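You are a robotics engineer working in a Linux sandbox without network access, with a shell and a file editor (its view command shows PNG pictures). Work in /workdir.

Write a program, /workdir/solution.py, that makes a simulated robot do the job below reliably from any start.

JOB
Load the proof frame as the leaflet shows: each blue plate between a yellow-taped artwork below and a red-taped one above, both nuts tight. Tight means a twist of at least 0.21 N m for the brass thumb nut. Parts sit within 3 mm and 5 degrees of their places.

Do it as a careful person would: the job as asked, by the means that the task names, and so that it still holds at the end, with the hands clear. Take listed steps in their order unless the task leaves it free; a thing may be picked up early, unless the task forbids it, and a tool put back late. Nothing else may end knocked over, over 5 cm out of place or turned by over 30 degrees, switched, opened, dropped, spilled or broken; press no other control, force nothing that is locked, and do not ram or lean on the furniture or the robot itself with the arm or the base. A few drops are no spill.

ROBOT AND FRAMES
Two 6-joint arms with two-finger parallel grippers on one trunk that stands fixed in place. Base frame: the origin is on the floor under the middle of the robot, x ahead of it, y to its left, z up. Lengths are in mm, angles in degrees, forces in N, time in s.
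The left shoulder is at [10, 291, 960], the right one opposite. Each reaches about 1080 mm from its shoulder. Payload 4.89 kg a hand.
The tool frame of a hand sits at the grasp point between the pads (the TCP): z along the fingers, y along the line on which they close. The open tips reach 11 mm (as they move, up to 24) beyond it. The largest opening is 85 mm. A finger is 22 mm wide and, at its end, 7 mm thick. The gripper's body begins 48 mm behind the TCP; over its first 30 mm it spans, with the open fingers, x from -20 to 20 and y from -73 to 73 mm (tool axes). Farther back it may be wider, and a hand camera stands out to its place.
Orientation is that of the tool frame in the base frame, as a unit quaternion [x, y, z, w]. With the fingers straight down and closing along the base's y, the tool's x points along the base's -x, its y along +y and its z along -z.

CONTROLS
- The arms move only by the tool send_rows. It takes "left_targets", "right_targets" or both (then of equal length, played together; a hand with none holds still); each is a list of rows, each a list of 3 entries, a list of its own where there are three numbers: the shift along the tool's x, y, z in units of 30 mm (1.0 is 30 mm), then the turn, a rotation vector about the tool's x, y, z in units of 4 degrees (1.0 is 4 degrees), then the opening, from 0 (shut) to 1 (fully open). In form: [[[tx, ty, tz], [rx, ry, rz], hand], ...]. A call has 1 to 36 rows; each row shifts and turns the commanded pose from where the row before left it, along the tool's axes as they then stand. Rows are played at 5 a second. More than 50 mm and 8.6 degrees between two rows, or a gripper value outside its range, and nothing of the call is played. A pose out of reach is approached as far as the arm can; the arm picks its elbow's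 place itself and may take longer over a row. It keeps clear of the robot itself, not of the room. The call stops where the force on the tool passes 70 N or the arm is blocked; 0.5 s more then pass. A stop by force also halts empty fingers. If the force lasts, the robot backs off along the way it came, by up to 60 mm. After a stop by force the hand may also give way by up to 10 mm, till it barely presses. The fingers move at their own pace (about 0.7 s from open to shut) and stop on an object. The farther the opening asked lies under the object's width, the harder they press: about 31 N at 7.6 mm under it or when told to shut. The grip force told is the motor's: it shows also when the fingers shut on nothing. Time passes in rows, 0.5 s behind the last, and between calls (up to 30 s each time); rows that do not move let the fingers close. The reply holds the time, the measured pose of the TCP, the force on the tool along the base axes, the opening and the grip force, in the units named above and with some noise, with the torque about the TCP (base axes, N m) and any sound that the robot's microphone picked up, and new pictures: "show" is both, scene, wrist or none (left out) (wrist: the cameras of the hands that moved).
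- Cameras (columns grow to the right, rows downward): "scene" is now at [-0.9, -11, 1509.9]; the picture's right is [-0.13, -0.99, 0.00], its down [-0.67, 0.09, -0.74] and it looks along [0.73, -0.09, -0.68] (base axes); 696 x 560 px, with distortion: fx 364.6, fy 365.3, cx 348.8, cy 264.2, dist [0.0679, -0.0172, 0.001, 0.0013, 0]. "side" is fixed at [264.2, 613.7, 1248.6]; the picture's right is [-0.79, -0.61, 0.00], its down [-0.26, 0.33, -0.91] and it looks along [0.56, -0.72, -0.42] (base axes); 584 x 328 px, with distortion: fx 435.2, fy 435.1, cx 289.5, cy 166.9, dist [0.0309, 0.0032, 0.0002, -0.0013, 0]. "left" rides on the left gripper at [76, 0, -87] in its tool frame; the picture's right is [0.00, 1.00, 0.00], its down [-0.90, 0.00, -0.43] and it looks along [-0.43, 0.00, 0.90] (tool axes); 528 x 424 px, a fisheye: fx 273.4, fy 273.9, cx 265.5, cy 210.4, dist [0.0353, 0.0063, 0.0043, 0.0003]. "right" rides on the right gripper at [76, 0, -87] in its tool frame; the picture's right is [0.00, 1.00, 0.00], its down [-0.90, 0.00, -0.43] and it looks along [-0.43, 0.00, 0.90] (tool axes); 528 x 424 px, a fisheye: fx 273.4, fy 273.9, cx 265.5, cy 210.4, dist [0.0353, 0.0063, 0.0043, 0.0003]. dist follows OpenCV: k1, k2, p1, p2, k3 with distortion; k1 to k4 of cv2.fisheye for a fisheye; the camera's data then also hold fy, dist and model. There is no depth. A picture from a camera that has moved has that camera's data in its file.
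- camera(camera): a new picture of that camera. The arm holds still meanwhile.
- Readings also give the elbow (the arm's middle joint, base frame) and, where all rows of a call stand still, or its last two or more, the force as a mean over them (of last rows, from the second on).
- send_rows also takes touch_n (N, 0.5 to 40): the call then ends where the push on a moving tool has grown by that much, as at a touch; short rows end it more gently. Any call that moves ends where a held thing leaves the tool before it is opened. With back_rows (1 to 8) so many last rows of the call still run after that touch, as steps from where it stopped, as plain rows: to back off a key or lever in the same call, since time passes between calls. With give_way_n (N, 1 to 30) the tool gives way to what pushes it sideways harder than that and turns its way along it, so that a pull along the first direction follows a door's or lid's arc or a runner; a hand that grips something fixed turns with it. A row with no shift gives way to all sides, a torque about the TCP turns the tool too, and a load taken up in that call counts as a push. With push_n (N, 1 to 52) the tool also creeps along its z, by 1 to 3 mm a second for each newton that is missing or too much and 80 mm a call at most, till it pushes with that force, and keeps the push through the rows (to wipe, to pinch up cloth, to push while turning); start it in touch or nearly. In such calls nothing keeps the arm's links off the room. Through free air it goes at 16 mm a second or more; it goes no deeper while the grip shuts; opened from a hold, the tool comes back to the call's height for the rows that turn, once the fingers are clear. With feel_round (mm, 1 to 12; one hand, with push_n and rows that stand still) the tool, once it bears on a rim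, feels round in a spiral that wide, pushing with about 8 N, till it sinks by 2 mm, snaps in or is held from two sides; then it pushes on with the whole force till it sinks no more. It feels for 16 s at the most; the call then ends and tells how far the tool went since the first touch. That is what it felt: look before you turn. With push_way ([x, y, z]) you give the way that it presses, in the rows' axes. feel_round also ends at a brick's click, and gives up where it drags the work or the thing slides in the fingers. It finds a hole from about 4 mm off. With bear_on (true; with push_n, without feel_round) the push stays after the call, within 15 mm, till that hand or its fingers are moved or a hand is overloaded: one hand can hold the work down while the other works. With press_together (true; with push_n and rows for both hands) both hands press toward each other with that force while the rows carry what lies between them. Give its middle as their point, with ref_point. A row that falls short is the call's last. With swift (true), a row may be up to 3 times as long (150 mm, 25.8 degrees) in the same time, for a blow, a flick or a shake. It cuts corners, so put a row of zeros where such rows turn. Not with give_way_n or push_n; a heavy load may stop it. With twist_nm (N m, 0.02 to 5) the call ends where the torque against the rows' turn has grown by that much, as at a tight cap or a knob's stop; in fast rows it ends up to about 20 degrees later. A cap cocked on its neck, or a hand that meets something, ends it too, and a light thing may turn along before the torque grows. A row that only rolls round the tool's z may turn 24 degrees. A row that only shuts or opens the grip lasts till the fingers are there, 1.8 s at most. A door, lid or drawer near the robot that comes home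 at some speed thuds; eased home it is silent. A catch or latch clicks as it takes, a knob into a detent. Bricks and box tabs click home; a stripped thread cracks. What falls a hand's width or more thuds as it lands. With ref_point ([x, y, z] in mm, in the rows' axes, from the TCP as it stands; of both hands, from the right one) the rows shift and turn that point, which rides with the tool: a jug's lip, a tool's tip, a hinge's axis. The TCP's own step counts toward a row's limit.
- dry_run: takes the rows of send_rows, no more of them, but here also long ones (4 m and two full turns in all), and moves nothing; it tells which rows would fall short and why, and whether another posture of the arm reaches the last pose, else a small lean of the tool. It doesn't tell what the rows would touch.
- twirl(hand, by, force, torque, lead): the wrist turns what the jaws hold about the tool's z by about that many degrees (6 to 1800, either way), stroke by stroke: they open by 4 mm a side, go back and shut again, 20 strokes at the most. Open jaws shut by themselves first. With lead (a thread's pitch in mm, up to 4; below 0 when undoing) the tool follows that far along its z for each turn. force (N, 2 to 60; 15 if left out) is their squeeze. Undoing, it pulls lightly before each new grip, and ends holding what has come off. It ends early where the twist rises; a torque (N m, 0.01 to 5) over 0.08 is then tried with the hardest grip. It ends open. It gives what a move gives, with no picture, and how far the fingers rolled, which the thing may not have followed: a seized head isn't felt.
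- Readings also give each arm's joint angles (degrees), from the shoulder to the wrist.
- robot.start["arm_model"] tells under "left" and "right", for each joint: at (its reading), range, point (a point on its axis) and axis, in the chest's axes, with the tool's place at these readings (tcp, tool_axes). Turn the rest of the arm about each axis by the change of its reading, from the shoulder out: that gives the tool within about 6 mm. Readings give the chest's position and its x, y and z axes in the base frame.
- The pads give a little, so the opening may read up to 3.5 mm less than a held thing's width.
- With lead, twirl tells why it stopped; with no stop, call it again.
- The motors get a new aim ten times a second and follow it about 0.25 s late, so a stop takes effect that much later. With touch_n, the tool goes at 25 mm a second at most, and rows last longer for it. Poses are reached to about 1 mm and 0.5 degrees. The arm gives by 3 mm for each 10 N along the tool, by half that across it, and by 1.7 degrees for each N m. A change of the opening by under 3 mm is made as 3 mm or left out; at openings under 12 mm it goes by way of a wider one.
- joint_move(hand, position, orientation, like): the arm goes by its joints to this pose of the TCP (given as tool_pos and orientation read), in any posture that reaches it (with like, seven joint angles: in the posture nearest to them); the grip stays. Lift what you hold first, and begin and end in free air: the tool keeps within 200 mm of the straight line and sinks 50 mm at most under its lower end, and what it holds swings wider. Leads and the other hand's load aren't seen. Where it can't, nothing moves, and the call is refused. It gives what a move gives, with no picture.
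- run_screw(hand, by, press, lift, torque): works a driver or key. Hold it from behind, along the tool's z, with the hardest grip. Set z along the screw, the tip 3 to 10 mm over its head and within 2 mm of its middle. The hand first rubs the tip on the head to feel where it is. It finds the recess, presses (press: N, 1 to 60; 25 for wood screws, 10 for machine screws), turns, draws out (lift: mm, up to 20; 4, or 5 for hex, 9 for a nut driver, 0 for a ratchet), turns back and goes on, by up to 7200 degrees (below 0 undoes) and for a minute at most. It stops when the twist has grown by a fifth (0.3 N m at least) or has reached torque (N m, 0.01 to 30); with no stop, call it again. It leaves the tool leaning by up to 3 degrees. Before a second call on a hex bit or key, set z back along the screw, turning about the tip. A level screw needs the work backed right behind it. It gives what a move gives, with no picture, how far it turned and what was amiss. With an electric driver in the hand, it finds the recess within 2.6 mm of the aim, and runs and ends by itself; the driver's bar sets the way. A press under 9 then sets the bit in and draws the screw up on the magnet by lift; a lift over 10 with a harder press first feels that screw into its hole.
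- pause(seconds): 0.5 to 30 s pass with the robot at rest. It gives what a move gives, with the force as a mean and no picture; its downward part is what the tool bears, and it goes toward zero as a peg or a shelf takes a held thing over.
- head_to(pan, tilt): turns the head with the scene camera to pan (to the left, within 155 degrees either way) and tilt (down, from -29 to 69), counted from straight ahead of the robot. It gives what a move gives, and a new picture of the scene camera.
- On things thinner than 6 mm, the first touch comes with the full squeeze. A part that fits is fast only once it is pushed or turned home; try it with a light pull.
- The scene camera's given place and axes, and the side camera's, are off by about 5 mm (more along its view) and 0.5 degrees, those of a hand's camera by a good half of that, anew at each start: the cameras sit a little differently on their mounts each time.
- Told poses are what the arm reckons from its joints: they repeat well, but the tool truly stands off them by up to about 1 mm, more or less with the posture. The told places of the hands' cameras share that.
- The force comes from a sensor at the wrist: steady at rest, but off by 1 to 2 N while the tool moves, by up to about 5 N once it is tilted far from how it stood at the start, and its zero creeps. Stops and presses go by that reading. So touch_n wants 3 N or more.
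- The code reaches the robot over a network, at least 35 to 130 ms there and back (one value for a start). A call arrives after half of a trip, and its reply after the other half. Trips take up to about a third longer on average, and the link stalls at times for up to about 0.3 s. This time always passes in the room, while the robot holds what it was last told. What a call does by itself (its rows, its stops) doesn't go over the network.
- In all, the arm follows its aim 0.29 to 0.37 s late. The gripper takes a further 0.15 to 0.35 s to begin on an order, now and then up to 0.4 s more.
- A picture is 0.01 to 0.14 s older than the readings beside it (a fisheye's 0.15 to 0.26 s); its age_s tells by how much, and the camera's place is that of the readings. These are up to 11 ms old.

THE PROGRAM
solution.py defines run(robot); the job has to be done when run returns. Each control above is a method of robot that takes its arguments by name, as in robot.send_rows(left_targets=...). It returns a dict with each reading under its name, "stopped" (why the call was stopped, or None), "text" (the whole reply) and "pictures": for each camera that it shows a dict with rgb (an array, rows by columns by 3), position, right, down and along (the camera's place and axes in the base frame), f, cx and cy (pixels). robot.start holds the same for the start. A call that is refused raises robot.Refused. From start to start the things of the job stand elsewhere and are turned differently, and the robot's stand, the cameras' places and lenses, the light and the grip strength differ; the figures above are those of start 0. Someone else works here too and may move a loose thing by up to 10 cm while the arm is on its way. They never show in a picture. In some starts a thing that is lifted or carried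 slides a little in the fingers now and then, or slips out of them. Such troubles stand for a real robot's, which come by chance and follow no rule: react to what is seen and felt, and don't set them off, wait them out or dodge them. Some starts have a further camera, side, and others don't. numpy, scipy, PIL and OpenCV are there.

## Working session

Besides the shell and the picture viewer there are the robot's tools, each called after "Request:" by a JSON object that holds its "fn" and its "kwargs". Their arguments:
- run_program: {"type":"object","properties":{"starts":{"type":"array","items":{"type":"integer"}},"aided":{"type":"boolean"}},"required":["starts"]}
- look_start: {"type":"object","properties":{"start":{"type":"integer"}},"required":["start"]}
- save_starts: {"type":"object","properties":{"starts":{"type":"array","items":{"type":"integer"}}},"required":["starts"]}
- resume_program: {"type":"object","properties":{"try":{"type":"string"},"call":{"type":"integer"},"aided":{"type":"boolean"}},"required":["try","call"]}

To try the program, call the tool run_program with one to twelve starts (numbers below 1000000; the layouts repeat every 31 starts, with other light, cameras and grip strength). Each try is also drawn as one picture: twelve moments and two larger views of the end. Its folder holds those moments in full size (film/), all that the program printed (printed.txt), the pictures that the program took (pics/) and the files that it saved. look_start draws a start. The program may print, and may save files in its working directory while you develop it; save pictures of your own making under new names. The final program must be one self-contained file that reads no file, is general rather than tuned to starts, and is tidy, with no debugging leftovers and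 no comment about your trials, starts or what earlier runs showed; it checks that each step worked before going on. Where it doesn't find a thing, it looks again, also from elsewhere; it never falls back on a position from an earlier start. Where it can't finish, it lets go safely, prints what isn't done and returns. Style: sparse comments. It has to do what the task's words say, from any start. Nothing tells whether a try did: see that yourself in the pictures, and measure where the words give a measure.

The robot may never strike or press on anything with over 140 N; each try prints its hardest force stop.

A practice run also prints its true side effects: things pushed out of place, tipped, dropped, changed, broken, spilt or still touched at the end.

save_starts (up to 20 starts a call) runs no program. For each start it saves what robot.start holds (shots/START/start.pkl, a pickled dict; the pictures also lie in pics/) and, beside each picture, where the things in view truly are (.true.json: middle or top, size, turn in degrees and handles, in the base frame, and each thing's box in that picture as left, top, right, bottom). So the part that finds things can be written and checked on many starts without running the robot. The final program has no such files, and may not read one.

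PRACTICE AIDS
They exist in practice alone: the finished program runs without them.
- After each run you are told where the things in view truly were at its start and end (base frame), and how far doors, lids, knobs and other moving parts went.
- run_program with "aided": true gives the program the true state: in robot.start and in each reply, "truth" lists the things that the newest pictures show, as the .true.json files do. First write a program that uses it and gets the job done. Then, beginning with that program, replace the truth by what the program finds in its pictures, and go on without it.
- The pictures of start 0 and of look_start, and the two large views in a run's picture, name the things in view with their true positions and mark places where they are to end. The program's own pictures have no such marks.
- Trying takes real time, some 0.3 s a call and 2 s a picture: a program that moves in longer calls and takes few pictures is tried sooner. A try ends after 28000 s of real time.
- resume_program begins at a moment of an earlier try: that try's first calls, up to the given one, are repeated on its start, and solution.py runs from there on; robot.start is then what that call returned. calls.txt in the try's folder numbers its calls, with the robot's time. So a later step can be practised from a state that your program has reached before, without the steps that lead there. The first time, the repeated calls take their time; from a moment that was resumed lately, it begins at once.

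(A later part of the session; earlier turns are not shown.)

Request:
{"fn": "run_program", "kwargs": {"starts": [251,252,256,259,263,265,268,270,271,275,276,278]}}

```text
start 251: the program ran to its end; ended at 1133 s after 386 calls; force stops 0; side effects: none; picture: runs/079_start251/film.png
truly, at the start (base frame, mm): proof frame base middle [833.0, -79.0, 771.0], turned -93.0 degrees; yellow-taped lower artwork middle [695.0, 176.0, 753.0], turned -86.0 degrees; red-taped upper artwork middle [1019.0, 221.0, 741.0], turned -125.0 degrees; small blue test plate middle [805.0, 247.0, 754.0], turned -89.0 degrees; register pin middle [700.0, 77.0, 757.0], turned -90.0 degrees; register pin middle [700.0, 32.0, 757.0], turned -90.0 degrees; yellow-taped lower artwork middle [933.0, -449.0, 755.0], turned -81.0 degrees; red-taped upper artwork middle [824.0, -378.0, 753.0], turned -87.0 degrees; small blue test plate middle [666.0, -448.0, 754.0], turned -91.0 degrees; register pin middle [700.0, -13.0, 757.0], turned -90.0 degrees; register pin middle [700.0, -58.0, 757.0], turned -90.0 degrees; orange light meter middle [660.0, -17.0, 750.0], turned 157.0 degrees; clear pressure lid middle [940.0, -100.0, 758.0], turned -90.0 degrees; brass thumb nut middle [655.0, -86.0, 747.0], turned -79.0 degrees; brass thumb nut middle [673.0, -284.0, 747.0], turned 84.0 degrees
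truly, at the end (base frame, mm): proof frame base middle [833.0, -79.0, 771.0], turned -94.0 degrees; yellow-taped lower artwork middle [839.0, 15.0, 770.0], turned -94.0 degrees; red-taped upper artwork middle [839.0, 16.0, 774.0], turned -93.0 degrees; small blue test plate middle [839.0, 16.0, 772.0], turned -94.0 degrees; register pin middle [858.0, 76.0, 770.0], turned -168.0 degrees; register pin middle [851.0, -46.0, 770.0], turned -48.0 degrees; yellow-taped lower artwork middle [827.0, -174.0, 770.0], turned -94.0 degrees; red-taped upper artwork middle [827.0, -174.0, 774.0], turned -93.0 degrees; small blue test plate middle [827.0, -173.0, 772.0], turned -94.0 degrees; register pin middle [847.0, -114.0, 770.0], turned -139.0 degrees; register pin middle [839.0, -236.0, 770.0], turned 176.0 degrees; orange light meter middle [833.0, -79.0, 763.0], turned -116.0 degrees; clear pressure lid middle [833.0, -79.0, 780.0], turned -94.0 degrees; brass thumb nut middle [844.0, 102.0, 792.0], turned -98.0 degrees; brass thumb nut middle [821.0, -261.0, 792.0], turned 69.0 degrees
The frame is loaded and both nuts are tight.

start 252: the program ran to its end; ended at 758 s after 381 calls; force stops 0; side effects: none; picture: runs/079_start252/film.png
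truly, at the start (base frame, mm): proof frame base middle [814.0, -143.0, 771.0], turned -85.0 degrees; yellow-taped lower artwork middle [709.0, 174.0, 755.0], turned -90.0 degrees; red-taped upper artwork middle [1005.0, 149.0, 741.0], turned -105.0 degrees; small blue test plate middle [792.0, 202.0, 754.0], turned -93.0 degrees; register pin middle [700.0, 27.0, 757.0], turned -90.0 degrees; register pin middle [700.0, -18.0, 757.0], turned -90.0 degrees; yellow-taped lower artwork middle [905.0, -485.0, 755.0], turned -90.0 degrees; red-taped upper artwork middle [790.0, -505.0, 755.0], turned -88.0 degrees; small blue test plate middle [683.0, -499.0, 754.0], turned -89.0 degrees; register pin middle [700.0, -63.0, 757.0], turned -90.0 degrees; register pin middle [700.0, -108.0, 757.0], turned -90.0 degrees; orange light meter middle [665.0, -157.0, 750.0], turned -125.0 degrees; clear pressure lid middle [940.0, -150.0, 758.0], turned -90.0 degrees; brass thumb nut middle [664.0, -221.0, 747.0], turned -79.0 degrees; brass thumb nut middle [658.0, -302.0, 747.0], turned -96.0 degrees
truly, at the end (base frame, mm): proof frame base middle [814.0, -143.0, 771.0], turned -85.0 degrees; yellow-taped lower artwork middle [709.0, 174.0, 755.0], turned -90.0 degrees; red-taped upper artwork middle [1005.0, 149.0, 741.0], turned -105.0 degrees; small blue test plate middle [792.0, 202.0, 754.0], turned -93.0 degrees; register pin middle [700.0, 27.0, 757.0], turned -90.0 degrees; register pin middle [749.0, -15.0, 744.0], turned -166.0 degrees; yellow-taped lower artwork middle [905.0, -485.0, 755.0], turned -90.0 degrees; red-taped upper artwork middle [790.0, -505.0, 755.0], turned -88.0 degrees; small blue test plate middle [683.0, -499.0, 754.0], turned -89.0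 degrees; register pin middle [833.0, -176.0, 770.0], turned -148.0 degrees; register pin middle [843.0, -297.0, 770.0], turned -175.0 degrees; orange light meter middle [814.0, -142.0, 763.0], turned 150.0 degrees; clear pressure lid middle [940.0, -150.0, 758.0], turned -90.0 degrees; brass thumb nut middle [664.0, -221.0, 747.0], turned -79.0 degrees; brass thumb nut middle [658.0, -302.0, 747.0], turned -96.0 degrees; red mesh tin middle [755.0, 690.0, 749.0], turned -90.0 degrees
Trying again: the right arm stopped in row 1 (right hand): the held thing left the tool; the commanded pose is now the measured one
Trying again: there is no safe way to take the register pin
Trying again: there is no safe way to take the register pin
Trying again: there is no safe way to take the register pin
Trying again: there is no safe way to take the register pin
Trying again: there is no safe way to take the register pin
Trying again: there is no safe way to take the register pin
Trying again: there is no safe way to take the register pin
Trying again: there is no safe way to take the register pin
Trying again: there is no safe way to take the register pin
Trying again: there is no safe way to take the register pin
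Trying again: there is no safe way to take the register pin
Trying again: there is no safe way to take the register pin
Trying again: there is no safe way to take the register pin
Trying again: there is no safe way to take the register pin
Trying again: there is no safe way to take the register pin
Stopped: a register pin would not go into its seat
Not done: 2 x register pin, 2 x yellow-taped artwork, 2 x blue plate, 2 x red-taped artwork, 1 x lid, 2 x thumb nut, tightening 2 x thumb nut

start 256: the program ran to its end; ended at 1236 s after 430 calls; force stops 0; side effects: none; picture: runs/079_start256/film.png
truly, at the start (base frame, mm): proof frame base middle [820.0, -142.0, 771.0], turned -92.0 degrees; yellow-taped lower artwork middle [695.0, 204.0, 755.0], turned -94.0 degrees; red-taped upper artwork middle [1017.0, 163.0, 741.0], turned -95.0 degrees; small blue test plate middle [829.0, 151.0, 754.0], turned -90.0 degrees; register pin middle [700.0, 27.0, 757.0], turned -90.0 degrees; register pin middle [700.0, -18.0, 757.0], turned -90.0 degrees; yellow-taped lower artwork middle [929.0, -501.0, 755.0], turned -87.0 degrees; red-taped upper artwork middle [813.0, -464.0, 755.0], turned -88.0 degrees; small blue test plate middle [696.0, -465.0, 754.0], turned -91.0 degrees; register pin middle [700.0, -63.0, 757.0], turned -90.0 degrees; register pin middle [700.0, -108.0, 757.0], turned -90.0 degrees; orange light meter middle [700.0, 72.0, 750.0], turned -20.0 degrees; clear pressure lid middle [940.0, -150.0, 758.0], turned -90.0 degrees; brass thumb nut middle [681.0, -168.0, 747.0], turned 124.0 degrees; brass thumb nut middle [713.0, -360.0, 747.0], turned -24.0 degrees
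truly, at the end (base frame, mm): proof frame base middle [820.0, -142.0, 771.0], turned -92.0 degrees; yellow-taped lower artwork middle [823.0, -46.0, 770.0], turned -91.0 degrees; red-taped upper artwork middle [823.0, -47.0, 774.0], turned -92.0 degrees; small blue test plate middle [823.0, -46.0, 772.0], turned -92.0 degrees; register pin middle [841.0, 14.0, 770.0], turned -167.0 degrees; register pin middle [837.0, -108.0, 770.0], turned -47.0 degrees; yellow-taped lower artwork middle [817.0, -236.0, 770.0], turned -92.0 degrees; red-taped upper artwork middle [817.0, -236.0, 774.0], turned -92.0 degrees; small blue test plate middle [817.0, -237.0, 772.0], turned -91.0 degrees; register pin middle [835.0, -176.0, 770.0], turned -137.0 degrees; register pin middle [831.0, -298.0, 770.0], turned -86.0 degrees; orange light meter middle [820.0, -142.0, 763.0], turned 69.0 degrees; clear pressure lid middle [820.0, -141.0, 780.0], turned -92.0 degrees; brass thumb nut middle [825.0, 40.0, 792.0], turned 110.0 degrees; brass thumb nut middle [814.0, -324.0, 792.0], turned -41.0 degrees; red mesh tin middle [755.0, 690.0, 749.0], turned -90.0 degrees
Trying again: the right arm stopped in row 20 (right hand): the held thing left the tool; the commanded pose is now the measured one
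Trying again: the grip missed the thumb nut
The frame is loaded and both nuts are tight.

start 259: the program ran to its end; ended at 1284 s after 456 calls; force stops 0; side effects: none; picture: runs/079_start259/film.png
truly, at the start (base frame, mm): proof frame base middle [821.0, -279.0, 771.0], turned -94.0 degrees; yellow-taped lower artwork middle [745.0, 67.0, 755.0], turned -88.0 degrees; red-taped upper artwork middle [991.0, 59.0, 741.0], turned -92.0 degrees; small blue test plate middle [820.0, 70.0, 754.0], turned -88.0 degrees; register pin middle [700.0, -73.0, 757.0], turned -90.0 degrees; register pin middle [700.0, -118.0, 757.0], turned -90.0 degrees; yellow-taped lower artwork middle [976.0, -563.0, 741.0], turned -90.0 degrees; red-taped upper artwork middle [860.0, -600.0, 755.0], turned -91.0 degrees; small blue test plate middle [673.0, -561.0, 754.0], turned -101.0 degrees; register pin middle [700.0, -163.0, 757.0], turned -90.0 degrees; register pin middle [700.0, -208.0, 757.0], turned -90.0 degrees; orange light meter middle [647.0, -332.0, 750.0], turned -5.0 degrees; clear pressure lid middle [940.0, -250.0, 758.0], turned -90.0 degrees; brass thumb nut middle [712.0, -330.0, 747.0], turned -94.0 degrees; brass thumb nut middle [668.0, -412.0, 747.0], turned 158.0 degrees
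truly, at the end (base frame, mm): proof frame base middle [821.0, -279.0, 771.0], turned -94.0 degrees; yellow-taped lower artwork middle [828.0, -184.0, 770.0], turned -94.0 degrees; red-taped upper artwork middle [828.0, -184.0, 774.0], turned -94.0 degrees; small blue test plate middle [828.0, -184.0, 772.0], turned -94.0 degrees; register pin middle [848.0, -124.0, 770.0], turned -4.0 degrees; register pin middle [839.0, -246.0, 770.0], turned -49.0 degrees; yellow-taped lower artwork middle [814.0, -373.0, 770.0], turned -94.0 degrees; red-taped upper artwork middle [814.0, -373.0, 774.0], turned -94.0 degrees; small blue test plate middle [814.0, -373.0, 772.0], turned -94.0 degrees; register pin middle [835.0, -314.0, 770.0], turned -139.0 degrees; register pin middle [826.0, -436.0, 770.0], turned -4.0 degrees; orange light meter middle [821.0, -279.0, 763.0], turned 80.0 degrees; clear pressure lid middle [822.0, -279.0, 780.0], turned -94.0 degrees; brass thumb nut middle [834.0, -97.0, 792.0], turned -112.0 degrees; brass thumb nut middle [808.0, -460.0, 792.0], turned 171.0 degrees; red mesh tin middle [755.0, 590.0, 749.0], turned -90.0 degrees
Trying again: the right arm stopped in row 2 (right hand): the held thing left the tool; the commanded pose is now the measured one
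The frame is loaded and both nuts are tight.

start 263: the program ran to its end; ended at 1237 s after 394 calls; force stops 0; side effects: none; picture: runs/079_start263/film.png
truly, at the start (base frame, mm): proof frame base middle [816.0, -275.0, 771.0], turned 93.0 degrees; yellow-taped lower artwork middle [726.0, 70.0, 755.0], turned -87.0 degrees; red-taped upper artwork middle [1001.0, 101.0, 741.0], turned -93.0 degrees; small blue test plate middle [818.0, 69.0, 754.0], turned -92.0 degrees; register pin middle [700.0, -73.0, 757.0], turned -90.0 degrees; register pin middle [700.0, -118.0, 757.0], turned -90.0 degrees; yellow-taped lower artwork middle [1023.0, -567.0, 741.0], turned -72.0 degrees; red-taped upper artwork middle [792.0, -569.0, 755.0], turned -93.0 degrees; small blue test plate middle [689.0, -573.0, 754.0], turned -87.0 degrees; register pin middle [700.0, -163.0, 757.0], turned -90.0 degrees; register pin middle [700.0, -208.0, 757.0], turned -90.0 degrees; orange light meter middle [669.0, -258.0, 750.0], turned -91.0 degrees; clear pressure lid middle [940.0, -250.0, 758.0], turned -90.0 degrees; brass thumb nut middle [687.0, -310.0, 747.0], turned -50.0 degrees; brass thumb nut middle [671.0, -373.0, 747.0], turned -72.0 degrees
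truly, at the end (base frame, mm): proof frame base middle [816.0, -275.0, 771.0], turned 93.0 degrees; yellow-taped lower artwork middle [811.0, -180.0, 770.0], turned 93.0 degrees; red-taped upper artwork middle [811.0, -180.0, 774.0], turned 93.0 degrees; small blue test plate middle [811.0, -180.0, 772.0], turned 93.0 degrees; register pin middle [792.0, -120.0, 770.0], turned -177.0 degrees; register pin middle [798.0, -242.0, 770.0], turned -132.0 degrees; yellow-taped lower artwork middle [821.0, -370.0, 770.0], turned 93.0 degrees; red-taped upper artwork middle [821.0, -370.0, 774.0], turned 93.0 degrees; small blue test plate middle [821.0, -371.0, 772.0], turned 93.0 degrees; register pin middle [802.0, -310.0, 770.0], turned -42.0 degrees; register pin middle [808.0, -432.0, 770.0], turned -162.0 degrees; orange light meter middle [817.0, -275.0, 763.0], turned -178.0 degrees; clear pressure lid middle [816.0, -275.0, 780.0], turned 93.0 degrees; brass thumb nut middle [807.0, -93.0, 792.0], turned -60.0 degrees; brass thumb nut middle [825.0, -457.0, 792.0], turned -82.0 degrees; red mesh tin middle [755.0, 590.0, 749.0], turned -90.0 degrees
Trying again: the bench is not felt where it should be
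The frame is loaded and both nuts are tight.

start 265: the program ran to its end; ended at 1115 s after 367 calls; force stops 0; side effects: none; picture: runs/079_start265/film.png
truly, at the start (base frame, mm): proof frame base middle [835.0, -161.0, 771.0], turned -91.0 degrees; yellow-taped lower artwork middle [717.0, 205.0, 755.0], turned -89.0 degrees; red-taped upper artwork middle [922.0, 206.0, 755.0], turned -84.0 degrees; small blue test plate middle [804.0, 202.0, 754.0], turned -87.0 degrees; register pin middle [700.0, 27.0, 757.0], turned -90.0 degrees; register pin middle [700.0, -18.0, 757.0], turned -90.0 degrees; yellow-taped lower artwork middle [987.0, -491.0, 741.0], turned -105.0 degrees; red-taped upper artwork middle [840.0, -501.0, 755.0], turned -96.0 degrees; small blue test plate middle [718.0, -469.0, 754.0], turned -94.0 degrees; register pin middle [700.0, -63.0, 757.0], turned -90.0 degrees; register pin middle [700.0, -108.0, 757.0], turned -90.0 degrees; orange light meter middle [645.0, 30.0, 750.0], turned -79.0 degrees; clear pressure lid middle [940.0, -150.0, 758.0], turned -90.0 degrees; brass thumb nut middle [718.0, -210.0, 747.0], turned 40.0 degrees; brass thumb nut middle [670.0, -268.0, 747.0], turned 69.0 degrees
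truly, at the end (base frame, mm): proof frame base middle [835.0, -161.0, 771.0], turned -91.0 degrees; yellow-taped lower artwork middle [838.0, -66.0, 770.0], turned -91.0 degrees; red-taped upper artwork middle [838.0, -66.0, 774.0], turned -91.0 degrees; small blue test plate middle [838.0, -67.0, 772.0], turned -91.0 degrees; register pin middle [855.0, -6.0, 770.0], turned -166.0 degrees; register pin middle [852.0, -128.0, 770.0], turned -46.0 degrees; yellow-taped lower artwork middle [833.0, -256.0, 770.0], turned -91.0 degrees; red-taped upper artwork middle [833.0, -255.0, 774.0], turned -91.0 degrees; small blue test plate middle [833.0, -255.0, 772.0], turned -91.0 degrees; register pin middle [851.0, -196.0, 770.0], turned -136.0 degrees; register pin middle [848.0, -317.0, 770.0], turned 179.0 degrees; orange light meter middle [835.0, -161.0, 763.0], turned 10.0 degrees; clear pressure lid middle [835.0, -161.0, 780.0], turned -91.0 degrees; brass thumb nut middle [839.0, 21.0, 792.0], turned 27.0 degrees; brass thumb nut middle [831.0, -343.0, 792.0], turned 56.0 degrees; red mesh tin middle [755.0, 690.0, 749.0], turned -90.0 degrees
The frame is loaded and both nuts are tight.

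start 268: the program ran to its end; ended at 1191 s after 385 calls; force stops 0; side effects: none; picture: runs/079_start268/film.png
truly, at the start (base frame, mm): proof frame base middle [837.0, -117.0, 771.0], turned -87.0 degrees; yellow-taped lower artwork middle [695.0, 203.0, 755.0], turned -97.0 degrees; red-taped upper artwork middle [1011.0, 189.0, 741.0], turned -96.0 degrees; small blue test plate middle [808.0, 200.0, 754.0], turned -92.0 degrees; register pin middle [700.0, 27.0, 757.0], turned -90.0 degrees; register pin middle [700.0, -18.0, 757.0], turned -90.0 degrees; yellow-taped lower artwork middle [955.0, -493.0, 752.0], turned -85.0 degrees; red-taped upper artwork middle [799.0, -498.0, 755.0], turned -88.0 degrees; small blue test plate middle [699.0, -472.0, 754.0], turned -90.0 degrees; register pin middle [700.0, -63.0, 757.0], turned -90.0 degrees; register pin middle [700.0, -108.0, 757.0], turned -90.0 degrees; orange light meter middle [656.0, -106.0, 750.0], turned 143.0 degrees; clear pressure lid middle [940.0, -150.0, 758.0], turned -90.0 degrees; brass thumb nut middle [728.0, -160.0, 747.0], turned -164.0 degrees; brass thumb nut middle [676.0, -217.0, 747.0], turned -68.0 degrees
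truly, at the end (base frame, mm): proof frame base middle [837.0, -117.0, 771.0], turned -87.0 degrees; yellow-taped lower artwork middle [832.0, -22.0, 770.0], turned -87.0 degrees; red-taped upper artwork middle [832.0, -23.0, 774.0], turned -87.0 degrees; small blue test plate middle [832.0, -22.0, 772.0], turned -87.0 degrees; register pin middle [844.0, 40.0, 770.0], turned -177.0 degrees; register pin middle [851.0, -82.0, 770.0], turned -42.0 degrees; yellow-taped lower artwork middle [842.0, -212.0, 770.0], turned -87.0 degrees; red-taped upper artwork middle [842.0, -212.0, 774.0], turned -87.0 degrees; small blue test plate middle [842.0, -212.0, 772.0], turned -87.0 degrees; register pin middle [855.0, -150.0, 770.0], turned -132.0 degrees; register pin middle [861.0, -272.0, 770.0], turned -178.0 degrees; orange light meter middle [837.0, -117.0, 763.0], turned 56.0 degrees; clear pressure lid middle [838.0, -116.0, 780.0], turned -87.0 degrees; brass thumb nut middle [827.0, 65.0, 792.0], turned -175.0 degrees; brass thumb nut middle [847.0, -299.0, 792.0], turned -83.0 degrees; red mesh tin middle [755.0, 690.0, 749.0], turned -90.0 degrees
Trying again: the bench is not felt where it should be
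The frame is loaded and both nuts are tight.

start 270: the program ran to its end; ended at 1118 s after 389 calls; force stops 0; side effects: none; picture: runs/079_start270/film.png
truly, at the start (base frame, mm): proof frame base middle [834.0, -175.0, 771.0], turned -93.0 degrees; yellow-taped lower artwork middle [685.0, 200.0, 755.0], turned -91.0 degrees; red-taped upper artwork middle [1005.0, 191.0, 741.0], turned -120.0 degrees; small blue test plate middle [817.0, 167.0, 754.0], turned -88.0 degrees; register pin middle [700.0, 27.0, 757.0], turned -90.0 degrees; register pin middle [700.0, -18.0, 757.0], turned -90.0 degrees; yellow-taped lower artwork middle [957.0, -503.0, 752.0], turned -95.0 degrees; red-taped upper artwork middle [794.0, -468.0, 755.0], turned -90.0 degrees; small blue test plate middle [699.0, -502.0, 754.0], turned -94.0 degrees; register pin middle [700.0, -63.0, 757.0], turned -90.0 degrees; register pin middle [700.0, -108.0, 757.0], turned -90.0 degrees; orange light meter middle [725.0, -186.0, 750.0], turned 162.0 degrees; clear pressure lid middle [940.0, -150.0, 758.0], turned -90.0 degrees; brass thumb nut middle [664.0, -188.0, 747.0], turned -46.0 degrees; brass thumb nut middle [720.0, -378.0, 747.0], turned 93.0 degrees
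truly, at the end (base frame, mm): proof frame base middle [834.0, -175.0, 771.0], turned -93.0 degrees; yellow-taped lower artwork middle [839.0, -80.0, 770.0], turned -93.0 degrees; red-taped upper artwork middle [839.0, -80.0, 774.0], turned -93.0 degrees; small blue test plate middle [839.0, -80.0, 772.0], turned -93.0 degrees; register pin middle [858.0, -20.0, 770.0], turned -4.0 degrees; register pin middle [852.0, -142.0, 770.0], turned -38.0 degrees; yellow-taped lower artwork middle [829.0, -271.0, 770.0], turned -93.0 degrees; red-taped upper artwork middle [829.0, -269.0, 774.0], turned -93.0 degrees; small blue test plate middle [829.0, -270.0, 772.0], turned -93.0 degrees; register pin middle [848.0, -210.0, 770.0], turned -138.0 degrees; register pin middle [842.0, -332.0, 770.0], turned -18.0 degrees; orange light meter middle [834.0, -175.0, 763.0], turned -111.0 degrees; clear pressure lid middle [834.0, -174.0, 780.0], turned -93.0 degrees; brass thumb nut middle [844.0, 7.0, 792.0], turned -61.0 degrees; brass thumb nut middle [824.0, -357.0, 792.0], turned 79.0 degrees; red mesh tin middle [755.0, 690.0, 749.0], turned -90.0 degrees
The frame is loaded and both nuts are tight.

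start 271: the program ran to its end; ended at 1207 s after 381 calls; force stops 0; side effects: none; picture: runs/079_start271/film.png
truly, at the start (base frame, mm): proof frame base middle [862.0, -118.0, 771.0], turned -88.0 degrees; yellow-taped lower artwork middle [755.0, 215.0, 755.0], turned -92.0 degrees; red-taped upper artwork middle [1051.0, 215.0, 741.0], turned -98.0 degrees; small blue test plate middle [856.0, 218.0, 754.0], turned -94.0 degrees; register pin middle [750.0, 77.0, 757.0], turned -90.0 degrees; register pin middle [750.0, 32.0, 757.0], turned -90.0 degrees; yellow-taped lower artwork middle [935.0, -418.0, 755.0], turned -96.0 degrees; red-taped upper artwork middle [852.0, -416.0, 755.0], turned -90.0 degrees; small blue test plate middle [776.0, -456.0, 754.0], turned -89.0 degrees; register pin middle [750.0, -13.0, 757.0], turned -90.0 degrees; register pin middle [750.0, -58.0, 757.0], turned -90.0 degrees; orange light meter middle [699.0, -318.0, 750.0], turned -50.0 degrees; clear pressure lid middle [990.0, -100.0, 758.0], turned -90.0 degrees; brass thumb nut middle [765.0, -106.0, 747.0], turned 10.0 degrees; brass thumb nut middle [712.0, -207.0, 747.0], turned -74.0 degrees
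truly, at the end (base frame, mm): proof frame base middle [862.0, -118.0, 771.0], turned -88.0 degrees; yellow-taped lower artwork middle [858.0, -23.0, 770.0], turned -88.0 degrees; red-taped upper artwork middle [858.0, -23.0, 774.0], turned -88.0 degrees; small blue test plate middle [859.0, -23.0, 772.0], turned -88.0 degrees; register pin middle [873.0, 38.0, 770.0], turned -163.0 degrees; register pin middle [877.0, -84.0, 770.0], turned -43.0 degrees; yellow-taped lower artwork middle [865.0, -214.0, 770.0], turned -88.0 degrees; red-taped upper artwork middle [864.0, -214.0, 774.0], turned -88.0 degrees; small blue test plate middle [865.0, -214.0, 772.0], turned -88.0 degrees; register pin middle [879.0, -152.0, 770.0], turned -133.0 degrees; register pin middle [882.0, -274.0, 770.0], turned -178.0 degrees; orange light meter middle [861.0, -119.0, 763.0], turned -137.0 degrees; clear pressure lid middle [862.0, -119.0, 780.0], turned -88.0 degrees; brass thumb nut middle [856.0, 64.0, 792.0], turned 30.0 degrees; brass thumb nut middle [867.0, -300.0, 792.0], turned -86.0 degrees
The frame is loaded and both nuts are tight.

start 275: the program ran to its end; ended at 1080 s after 355 calls; force stops 0; side effects: none; picture: runs/079_start275/film.png
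truly, at the start (base frame, mm): proof frame base middle [801.0, -166.0, 771.0], turned -90.0 degrees; yellow-taped lower artwork middle [702.0, 205.0, 755.0], turned -89.0 degrees; red-taped upper artwork middle [988.0, 148.0, 741.0], turned -101.0 degrees; small blue test plate middle [788.0, 171.0, 754.0], turned -91.0 degrees; register pin middle [700.0, 27.0, 757.0], turned -90.0 degrees; register pin middle [700.0, -18.0, 757.0], turned -90.0 degrees; yellow-taped lower artwork middle [927.0, -503.0, 755.0], turned -87.0 degrees; red-taped upper artwork middle [805.0, -485.0, 755.0], turned -90.0 degrees; small blue test plate middle [700.0, -467.0, 754.0], turned -89.0 degrees; register pin middle [700.0, -63.0, 757.0], turned -90.0 degrees; register pin middle [700.0, -108.0, 757.0], turned -90.0 degrees; orange light meter middle [686.0, 69.0, 750.0], turned -178.0 degrees; clear pressure lid middle [940.0, -150.0, 758.0], turned -90.0 degrees; brass thumb nut middle [672.0, -255.0, 747.0], turned -83.0 degrees; brass thumb nut middle [710.0, -314.0, 747.0], turned 23.0 degrees
truly, at the end (base frame, mm): proof frame base middle [801.0, -166.0, 771.0], turned -89.0 degrees; yellow-taped lower artwork middle [801.0, -71.0, 770.0], turned -89.0 degrees; red-taped upper artwork middle [800.0, -72.0, 774.0], turned -90.0 degrees; small blue test plate middle [800.0, -71.0, 772.0], turned -89.0 degrees; register pin middle [816.0, -10.0, 770.0], turned 1.0 degrees; register pin middle [817.0, -132.0, 770.0], turned -44.0 degrees; yellow-taped lower artwork middle [802.0, -262.0, 770.0], turned -89.0 degrees; red-taped upper artwork middle [802.0, -261.0, 774.0], turned -89.0 degrees; small blue test plate middle [802.0, -261.0, 772.0], turned -89.0 degrees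; register pin middle [818.0, -200.0, 770.0], turned -164.0 degrees; register pin middle [819.0, -322.0, 770.0], turned -14.0 degrees; orange light meter middle [801.0, -166.0, 763.0], turned 137.0 degrees; clear pressure lid middle [802.0, -166.0, 780.0], turned -90.0 degrees; brass thumb nut middle [799.0, 16.0, 792.0], turned -95.0 degrees; brass thumb nut middle [803.0, -348.0, 792.0], turned 6.0 degrees; red mesh tin middle [755.0, 690.0, 749.0], turned -90.0 degrees
The frame is loaded and both nuts are tight.

start 276: the program ran to its end; ended at 1430 s after 448 calls; force stops 0; side effects: none; picture: runs/079_start276/film.png
truly, at the start (base frame, mm): proof frame base middle [806.0, -230.0, 771.0], turned -92.0 degrees; yellow-taped lower artwork middle [709.0, 157.0, 755.0], turned -90.0 degrees; red-taped upper artwork middle [890.0, 147.0, 755.0], turned -91.0 degrees; small blue test plate middle [815.0, 150.0, 754.0], turned -92.0 degrees; register pin middle [700.0, -23.0, 757.0], turned -90.0 degrees; register pin middle [700.0, -68.0, 757.0], turned -90.0 degrees; yellow-taped lower artwork middle [1015.0, -506.0, 741.0], turned -94.0 degrees; red-taped upper artwork middle [821.0, -551.0, 755.0], turned -85.0 degrees; small blue test plate middle [701.0, -554.0, 754.0], turned -84.0 degrees; register pin middle [700.0, -113.0, 757.0], turned -90.0 degrees; register pin middle [700.0, -158.0, 757.0], turned -90.0 degrees; orange light meter middle [650.0, -120.0, 750.0], turned -5.0 degrees; clear pressure lid middle [940.0, -200.0, 758.0], turned -90.0 degrees; brass thumb nut middle [672.0, -239.0, 747.0], turned -108.0 degrees; brass thumb nut middle [675.0, -324.0, 747.0], turned -97.0 degrees
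truly, at the end (base frame, mm): proof frame base middle [806.0, -230.0, 771.0], turned -92.0 degrees; yellow-taped lower artwork middle [810.0, -135.0, 770.0], turned -92.0 degrees; red-taped upper artwork middle [810.0, -135.0, 774.0], turned -92.0 degrees; small blue test plate middle [810.0, -135.0, 772.0], turned -92.0 degrees; register pin middle [828.0, -75.0, 770.0], turned -168.0 degrees; register pin middle [823.0, -197.0, 770.0], turned -47.0 degrees; yellow-taped lower artwork middle [802.0, -324.0, 770.0], turned -92.0 degrees; red-taped upper artwork middle [802.0, -325.0, 774.0], turned -92.0 degrees; small blue test plate middle [802.0, -324.0, 772.0], turned -92.0 degrees; register pin middle [820.0, -264.0, 770.0], turned -137.0 degrees; register pin middle [816.0, -387.0, 770.0], turned 163.0 degrees; orange light meter middle [806.0, -229.0, 763.0], turned 82.0 degrees; clear pressure lid middle [806.0, -229.0, 780.0], turned -92.0 degrees; brass thumb nut middle [813.0, -48.0, 792.0], turned -124.0 degrees; brass thumb nut middle [799.0, -412.0, 792.0], turned -114.0 degrees; red mesh tin middle [755.0, 640.0, 749.0], turned -90.0 degrees
Trying again: the yellow-taped artwork slipped out
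Trying again: the grip missed the yellow-taped artwork
Trying again: there is no room for the yellow-taped artwork
Trying again: there is no room for the yellow-taped artwork
Trying again: the yellow-taped artwork is not where it was
The frame is loaded and both nuts are tight.

start 278: the program ran to its end; ended at 1105 s after 360 calls; force stops 0; side effects: none; picture: runs/079_start278/film.png
truly, at the start (base frame, mm): proof frame base middle [808.0, -145.0, 771.0], turned -87.0 degrees; yellow-taped lower artwork middle [683.0, 170.0, 755.0], turned -94.0 degrees; red-taped upper artwork middle [904.0, 170.0, 755.0], turned -92.0 degrees; small blue test plate middle [788.0, 167.0, 754.0], turned -90.0 degrees; register pin middle [700.0, 27.0, 757.0], turned -90.0 degrees; register pin middle [700.0, -18.0, 757.0], turned -90.0 degrees; yellow-taped lower artwork middle [1004.0, -455.0, 741.0], turned -85.0 degrees; red-taped upper artwork middle [848.0, -504.0, 755.0], turned -87.0 degrees; small blue test plate middle [729.0, -504.0, 754.0], turned -91.0 degrees; register pin middle [700.0, -63.0, 757.0], turned -90.0 degrees; register pin middle [700.0, -108.0, 757.0], turned -90.0 degrees; orange light meter middle [668.0, -162.0, 750.0], turned -140.0 degrees; clear pressure lid middle [940.0, -150.0, 758.0], turned -90.0 degrees; brass thumb nut middle [701.0, -269.0, 747.0], turned -76.0 degrees; brass thumb nut middle [679.0, -351.0, 747.0], turned -95.0 degrees
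truly, at the end (base frame, mm): proof frame base middle [808.0, -145.0, 771.0], turned -87.0 degrees; yellow-taped lower artwork middle [802.0, -50.0, 770.0], turned -87.0 degrees; red-taped upper artwork middle [803.0, -50.0, 774.0], turned -87.0 degrees; small blue test plate middle [802.0, -50.0, 772.0], turned -87.0 degrees; register pin middle [815.0, 12.0, 770.0], turned 3.0 degrees; register pin middle [822.0, -110.0, 770.0], turned -41.0 degrees; yellow-taped lower artwork middle [813.0, -240.0, 770.0], turned -86.0 degrees; red-taped upper artwork middle [813.0, -239.0, 774.0], turned -86.0 degrees; small blue test plate middle [813.0, -240.0, 772.0], turned -87.0 degrees; register pin middle [826.0, -178.0, 770.0], turned -131.0 degrees; register pin middle [833.0, -299.0, 770.0], turned -176.0 degrees; orange light meter middle [808.0, -145.0, 763.0], turned 134.0 degrees; clear pressure lid middle [808.0, -145.0, 780.0], turned -87.0 degrees; brass thumb nut middle [798.0, 37.0, 792.0], turned -85.0 degrees; brass thumb nut middle [818.0, -326.0, 792.0], turned -102.0 degrees; red mesh tin middle [755.0, 690.0, 749.0], turned -90.0 degrees
The frame is loaded and both nuts are tight.
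```

```bash
cd /workdir && cat lg.sh && grep -n "" runs/079_start252/log.txt | sed -n 30,130p | cut -c1-260
```

```text
#!/bin/bash
# lg.sh run from to [pattern]: compact log
awk -v a=$2 -v b=$3 '{c=substr($1,2)+0} c>=a && c<=b' runs/$1/log.txt | grep -E "${4:-.}" | grep -v "  base True" | sed -E 's/ +/ /g; s/ [0-9]+s\]/]/; s/stopped in row ([0-9]+) \([a-z ]+\): /r\1 /; s/the force on the tool changed by as much as was asked.*/touch/; s/; the commanded.*//; s/send_rows //; s/-0\.([] ])/0\1/g; s/\.0([] ,])/\1/g; s/([0-9])\.([] ])/\1\2/g' | cut -c1-${W:-175}
30:[58 p22 126s] plan pin [ 700.  -107.   738.9] y89.9 t0.0 -> right c18 [ 700.  -107.   781.9] y0 l[-0. -0.] o25 hold[ 0.  0. 43.] goal [ 843.  -296.8  751.9] y79.8 t0.0 end [ 843.  -296.8  794.9] y80 l[-0. -0.]
31:[60 p23 138s]   refit holder [699.7 -39.9 738.9] y89.8 t0.0 d [-0.4  0.4  0. ] [ 0.   0.  -0.1] 0.97
32:[60 p23 138s] plan pin [ 699.5 -107.4  738.9] y89.8 t0.0 -> right c18 [ 699.5 -107.4  781.9] y0 l[-0. -0.] o25 hold[ 0.  0. 43.] goal [ 843.  -296.8  751.9] y79.8 t0.0 end [ 843.  -296.8  794.9] y80 l[-0. -0.]
33:[65 p23 157s]   weight pin 0.8
34:[67 p24 158s]   took pin op 8.1 hold [-0.4  0.  42.9]
35:[70 p25 166s]   base True [ 814.2 -142.5  738.9] y-85.3 t0.0
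36:[72 p25 171s]     send_rows {'touch_n': 4.5} [843.6, -296.0, 809.6] F [0.4, 0.4, -0.2] op 8.1 stopped in row 10 (right hand): the force on the tool changed by as much as was asked; the commanded pose now  
37:[73 p25 177s]     send_rows {'push_n': 9, 'feel_round': 3.5} [842.4, -296.6, 794.6] F [-0.5, 0.2, 0.6] op 8.1 stopped in row 6 (right hand): it sank and bears again, or is held from two sides; the commanded pose is now t 
38:[73 p25 177s]   insert True err [-0.  -0.  -0.2] [ 0.7  0.2 -0. ]
39:[76 p26 180s]   lies_right pin True [ 0.1 -0.1 -0.2]
40:[76 p26 180s] == bring pin
41:[76 p26 180s] plan pin [699.6 -62.4 738.9] y89.8 t0.0 -> right c2 [699.6 -62.4 781.9] y0 l[-0. -0.] o25 hold[ 0.  0. 43.] goal [ 832.9 -175.1  751.9] y-40.3 t0.0 end [ 832.9 -175.1  794.9] y-40 l[-0. -0.]
42:[78 p27 186s]   refit holder [699.6 -39.6 738.9] y89.8 t0.0 d [0.3 0.1 0. ] [ 0.  0. -0.] 0.95
43:[78 p27 186s] plan pin [699.5 -62.1 738.9] y89.8 t0.0 -> right c2 [699.5 -62.1 781.9] y0 l[-0. -0.] o25 hold[ 0.  0. 43.] goal [ 832.9 -175.1  751.9] y-40.3 t0.0 end [ 832.9 -175.1  794.9] y-40 l[-0. -0.]
44:[83 p27 199s]   weight pin 0.8
45:[85 p28 200s]   took pin op 8.1 hold [ 0.2  0.  42.9]
46:[88 p29 204s]   base True [ 813.4 -142.6  738.9] y-85.2 t0.0
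47:[90 p29 210s]     send_rows {'touch_n': 4.5} [832.6, -175.6, 794.3] F [0.1, 0.3, 1.0] op 7.5 stopped in row 17 (right hand): the force on the tool changed by as much as was asked; the commanded pose now  
48:[90 p29 210s]   insert True err [-0.  -0.6 -0.5] [ 0.  -0.1  0. ]
49:[93 p30 214s]   lies_right pin True [ 0.4  0.4 -0.5]
50:[93 p30 214s] == bring pin
51:[93 p30 214s] plan pin [699.7 -17.1 738.9] y89.8 t0.0 -> right c2 [699.7 -17.1 781.9] y0 l[-0. -0.] o25 hold[ 0.  0. 43.] goal [ 826.5 -107.4  751.9] y49.8 t0.0 end [ 826.5 -107.4  794.9] y50 l[-0. -0.]
52:[95 p31 218s]   refit holder [699.1 -40.  738.9] y89.8 t0.0 d [-0.4  0.5  0. ] [0. 0. 0.] 0.99
53:[95 p31 218s] plan pin [699.2 -17.5 738.9] y89.8 t0.0 -> right c2 [699.2 -17.5 781.9] y0 l[-0. -0.] o25 hold[ 0.  0. 43.] goal [ 826.5 -107.4  751.9] y49.8 t0.0 end [ 826.5 -107.4  794.9] y50 l[-0. -0.]
54:[100 p31 229s]   weight pin 1.5
55:[102 p32 230s]   took pin op 8.1 hold [-0.6  0.  42.8]
56:[103 p32 232s]     send_rows {} [699.4, -17.7, 824.6] F [0.4, 0.2, -0.5] op 0.0 stopped in row 1 (right hand): the held thing left the tool; the commanded pose is now the measured one 
57:[103 p32 232s] TROUBLE the right arm stopped in row 1 (right hand): the held thing left the tool; the commanded pose is now the measured one
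58:[103 p32 232s] RECOVER
59:[107 p33 237s]   find base ['[ 813.3 -142.7  738.9] y-85.3 t0.0 s0.96', '[809.5 -98.  738.9] y-85.2 t0.0 s0.60', '[ 815.3 -166.6  738.9] y94.8 t0.0 s0.51']
60:[107 p33 237s]   find_base [ 813.3 -142.7  738.9] y-85.3 t0.0
61:[109 p34 241s]   find nut ['[ 662.8 -220.8  738.9] y0.0 t0.0 s1.00', '[ 657.5 -300.8  738.9] y0.0 t0.0 s1.00']
62:[109 p34 241s]   refit nut [ 657.5 -300.8  738.9] y0.0 t0.0 d [-0.5 -0.3  0. ] [0. 0. 0.] 1.0
63:[109 p34 241s]   refit nut [ 662.8 -220.8  738.9] y0.0 t0.0 d [-1.5  0.2  0. ] [0. 0. 0.] 1.0
64:[109 p34 241s]   find yellow ['[708.  173.3 754.1] y-90.4 t0.4 s0.96']
65:[109 p34 241s]   refit yellow [708.  173.3 754.1] y-90.4 t0.4 d [ 0.7 -1.   1.6] [-0.3 -0.3 -0.1] 0.96
66:[109 p34 241s]   find blue ['[792.  202.2 753.1] y-92.8 t0.1 s1.00']
67:[109 p34 241s] == bring pin
68:[109 p34 241s] SWEEP ('pin',)
69:[111 p35 246s]   refit holder [699.3 -39.9 738.9] y89.9 t0.0 d [ 0.1 -0.3  0. ] [0.  0.  0.1] 1.0
70:[111 p35 246s]   count_pins 1
71:[113 p36 248s]   find nut ['[ 663.4 -220.9  738.9] y0.0 t0.0 s1.00']
72:[113 p36 248s]   refit nut [ 663.4 -220.9  738.9] y0.0 t0.0 d [ 0.6 -0.1  0. ] [0. 0. 0.] 1.0
73:[113 p36 248s]   refit nut [ 658.1 -300.8  738.9] y0.0 t0.0 d [0.6 0.  0. ] [0. 0. 0.] 1.0
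74:[113 p36 248s]   find red ['[998.8 141.6 745.6] y-105.4 t0.9 s1.00']
75:[115 p37 254s]   find nut ['[ 657.9 -300.9  738.9] y0.0 t0.0 s0.89', '[ 663.5 -220.3  738.9] y0.0 t0.0 s0.86']
76:[115 p37 254s]   refit nut [ 663.5 -220.3  738.9] y0.0 t0.0 d [0.1 0.6 0. ] [0. 0. 0.] 0.86
77:[115 p37 254s]   find yellow ['[ 903.2 -483.7  754.1] y-89.9 t0.6 s1.00']
78:[115 p37 254s]   find blue ['[ 681.8 -499.   750.3] y-88.7 t0.4 s1.00']
79:[115 p37 254s]   refit blue [ 681.8 -499.   750.3] y-88.7 t0.4 d [ 0.8 -0.6 -0.6] [0.2 0.2 0.1] 1.0
80:[115 p37 254s]   find red ['[ 789.5 -505.2  750.9] y-88.7 t0.4 s0.93']
81:[115 p37 254s]   refit red [ 789.5 -505.1  750.9] y-88.7 t0.4 d [ 0.4 -0.3 -0.4] [-0.4  0.2 -0.1] 0.93
82:[117 p38 259s]   find nut ['[ 657.6 -300.8  738.9] y0.0 t0.0 s0.65']
83:[117 p38 259s]   refit nut [ 657.6 -300.8  738.9] y0.0 t0.0 d [ 0.1 -0.   0. ] [0. 0. 0.] 0.65
84:[117 p38 259s]   refit nut [ 663.8 -221.   738.9] y0.0 t0.0 d [ 0.3 -0.7  0. ] [0. 0. 0.] 0.0
85:[117 p38 259s]   find yellow ['[ 904.9 -485.2  752.1] y-89.9 t0.6 s1.00']
86:[117 p38 259s]   find blue ['[ 682.1 -498.6  750.9] y-88.8 t0.4 s1.00']
87:[117 p38 259s]   refit blue [ 682.1 -498.6  750.9] y-88.8 t0.4 d [-0.4  0.4  0.6] [-0.3 -0.2 -0. ] 1.0
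88:[117 p38 259s]   find red ['[ 789.6 -504.7  751.9] y-88.6 t0.4 s1.00']
89:[117 p38 259s]   refit red [ 789.6 -504.7  751.9] y-88.6 t0.4 d [-0.5  0.1  1. ] [-0.   0.   0.1] 1.0
90:[119 p39 263s]   find nut ['[ 664.1 -220.8  738.9] y0.0 t0.0 s1.00']
91:[119 p39 263s]   find yellow ['[ 905.  -485.1  751.9] y-90.2 t0.5 s1.00']
92:[119 p39 263s]   refit yellow [ 905.  -485.1  751.9] y-90.2 t0.5 d [-0.1  0.  -0.2] [-0.  -0.4 -0.3] 1.0
93:[119 p39 263s]   find blue ['[ 682.1 -498.3  750.9] y-88.7 t0.5 s1.00']
94:[119 p39 263s]   find red ['[ 789.6 -504.5  751.6] y-88.6 t0.5 s1.00']
95:[119 p39 263s]   refit red [ 789.6 -504.5  751.6] y-88.6 t0.5 d [-0.2  0.1 -0.2] [ 0.2  0.1 -0. ] 1.0
96:[122 p40 276s]   find nut ['[ 658.1 -301.3  740.5] y0.0 t0.0 s1.00', '[ 663.4 -221.3  740.5] y0.0 t0.0 s0.98']
97:[122 p40 276s]   refit nut [ 658.1 -301.3  740.5] y0.0 t0.0 d [ 0.4 -0.5  0. ] [0. 0. 0.] 1.0
98:[122 p40 276s]   refit yellow [ 904.5 -486.6  753.9] y-90.3 t0.8 d [ 1.5 -0.4  0.4] [ 0.2  0.1 -0. ] 0.9
99:[122 p40 276s]   find blue ['[729.4 116.7 789.4] y172.5 t15.2 s0.75']
100:[122 p40 276s]   find red ['[996.7 140.5 748. ] y-105.7 t1.2 s1.00']
101:[124 p41 281s]   find nut ['[ 662.9 -221.4  740.5] y0.0 t0.0 s1.00']
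102:[124 p41 281s]   refit nut [ 662.9 -221.4  740.5] y0.0 t0.0 d [-0.5 -0.1  0. ] [0. 0. 0.] 1.0
103:[124 p41 281s]   find yellow ['[709.1 173.8 754.1] y-90.3 t0.4 s1.00']
104:[124 p41 281s]   refit yellow [709.1 173.8 754.1] y-90.3 t0.4 d [-0.5  1.1 -1.6] [0.2 0.6 0. ] 1.0
105:[124 p41 281s]   find blue ['[792.5 201.5 754.6] y-92.8 t0.1 s1.00']
106:[124 p41 281s]   refit blue [792.5 201.5 754.6] y-92.8 t0.1 d [ 0.4  0.2 -1.9] [ 1.8  0.1 -0. ] 1.0
107:[124 p41 281s]   find red ['[1003.6  147.1  741.5] y-105.0 t0.1 s1.00']
108:[126 p42 287s]   refit nut [ 662.9 -222.1  740.5] y0.0 t0.0 d [-0.1 -0.7  0. ] [0. 0. 0.] 1.0
109:[126 p42 287s]   find yellow ['[708.5 173.1 754.8] y-90.2 t1.2 s1.00']
110:[126 p42 287s]   refit yellow [708.5 173.1 754.8] y-90.2 t1.1 d [ 0.7 -0.6  0.8] [-1.5  0.   0.1] 1.0
111:[126 p42 287s]   find blue ['[792.1 201.5 754.4] y-92.8 t0.2 s1.00']
112:[126 p42 287s]   refit blue [792.1 201.5 754.5] y-92.8 t0.2 d [ 0.  -0.4 -0.1] [-0.1 -0.1  0.1] 1.0
113:[126 p42 287s]   find red ['[1004.   147.4  740.6] y-105.2 t0.5 s1.00']
114:[126 p42 287s]   refit red [1004.1  147.4  740.6] y-105.2 t0.5 d [ 0.6 -0.6  0.4] [ 0.  -0.2 -0.1] 1.0
115:[128 p43 293s]   find yellow ['[708.6 173.7 754.2] y-90.3 t0.8 s1.00']
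116:[128 p43 293s]   refit yellow [708.6 173.7 754.2] y-90.3 t0.8 d [-0.6  0.1 -0.6] [ 1.9 -0.1 -0.1] 1.0
117:[128 p43 293s]   find blue ['[792.2 201.7 755.1] y-92.7 t1.7 s1.00']
118:[128 p43 293s]   refit blue [792.2 201.7 755.2] y-92.7 t1.7 d [-0.2  0.1  0.7] [-1.7  0.6  0. ] 1.0
119:[128 p43 293s]   find red ['[1004.5  147.5  739.9] y-105.0 t0.3 s1.00']
120:[128 p43 293s]   refit red [1004.5  147.5  739.8] y-105.0 t0.3 d [-0.3  0.4 -0.8] [-0.2  0.2  0.2] 1.0
121:[128 p43 293s]   likeliest pin [([751.0, -13.0, 745.0], [0.3, -0.9, 0.0]), ([751.0, -30.0, 758.0], [0.0, 0.0, 1.0]), ([701.0, -118.0, 770.0], [0.0, 0.0, 1.0]), ([663.0, -158.0, 758.0], [0.0, 0.0, 1.0]), ([768.0, 197.0, 758.0], [0.0, 0.0, 1.0]), ([803.0, -3
122:[139 p46 318s]   locate pin [745.3   1.7 744.5] y-76.1 t90.0 0.16
123:[139 p46 318s]   look_round pin True [749.4 -14.8 744.5] axis [ 2.4 -9.7  0. ]
124:[139 p46 318s] NO PLAN
125:[151 p49 338s]   locate pin [745.4  -0.3 744.5] y-78.1 t67.6 0.14
126:[151 p49 338s]   look_round pin True [748.6 -15.7 751. ] axis [ 1.9 -9.   3.8]
127:[151 p49 338s] NO PLAN
128:[151 p49 338s] TROUBLE there is no safe way to take the register pin
129:[151 p49 338s] RECOVER
130:[154 p50 345s]   find base ['[ 813.7 -143.5  740.5] y-85.2 t0.0 s0.96', '[ 811.5 -117.5  740.5] y-85.2 t0.0 s0.67', '[ 816.  -171.6  740.5] y-85.2 t0.0 s0.62', '[806.6 -59.6 740.5] y-85.2 t0.0 s0.43']
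```

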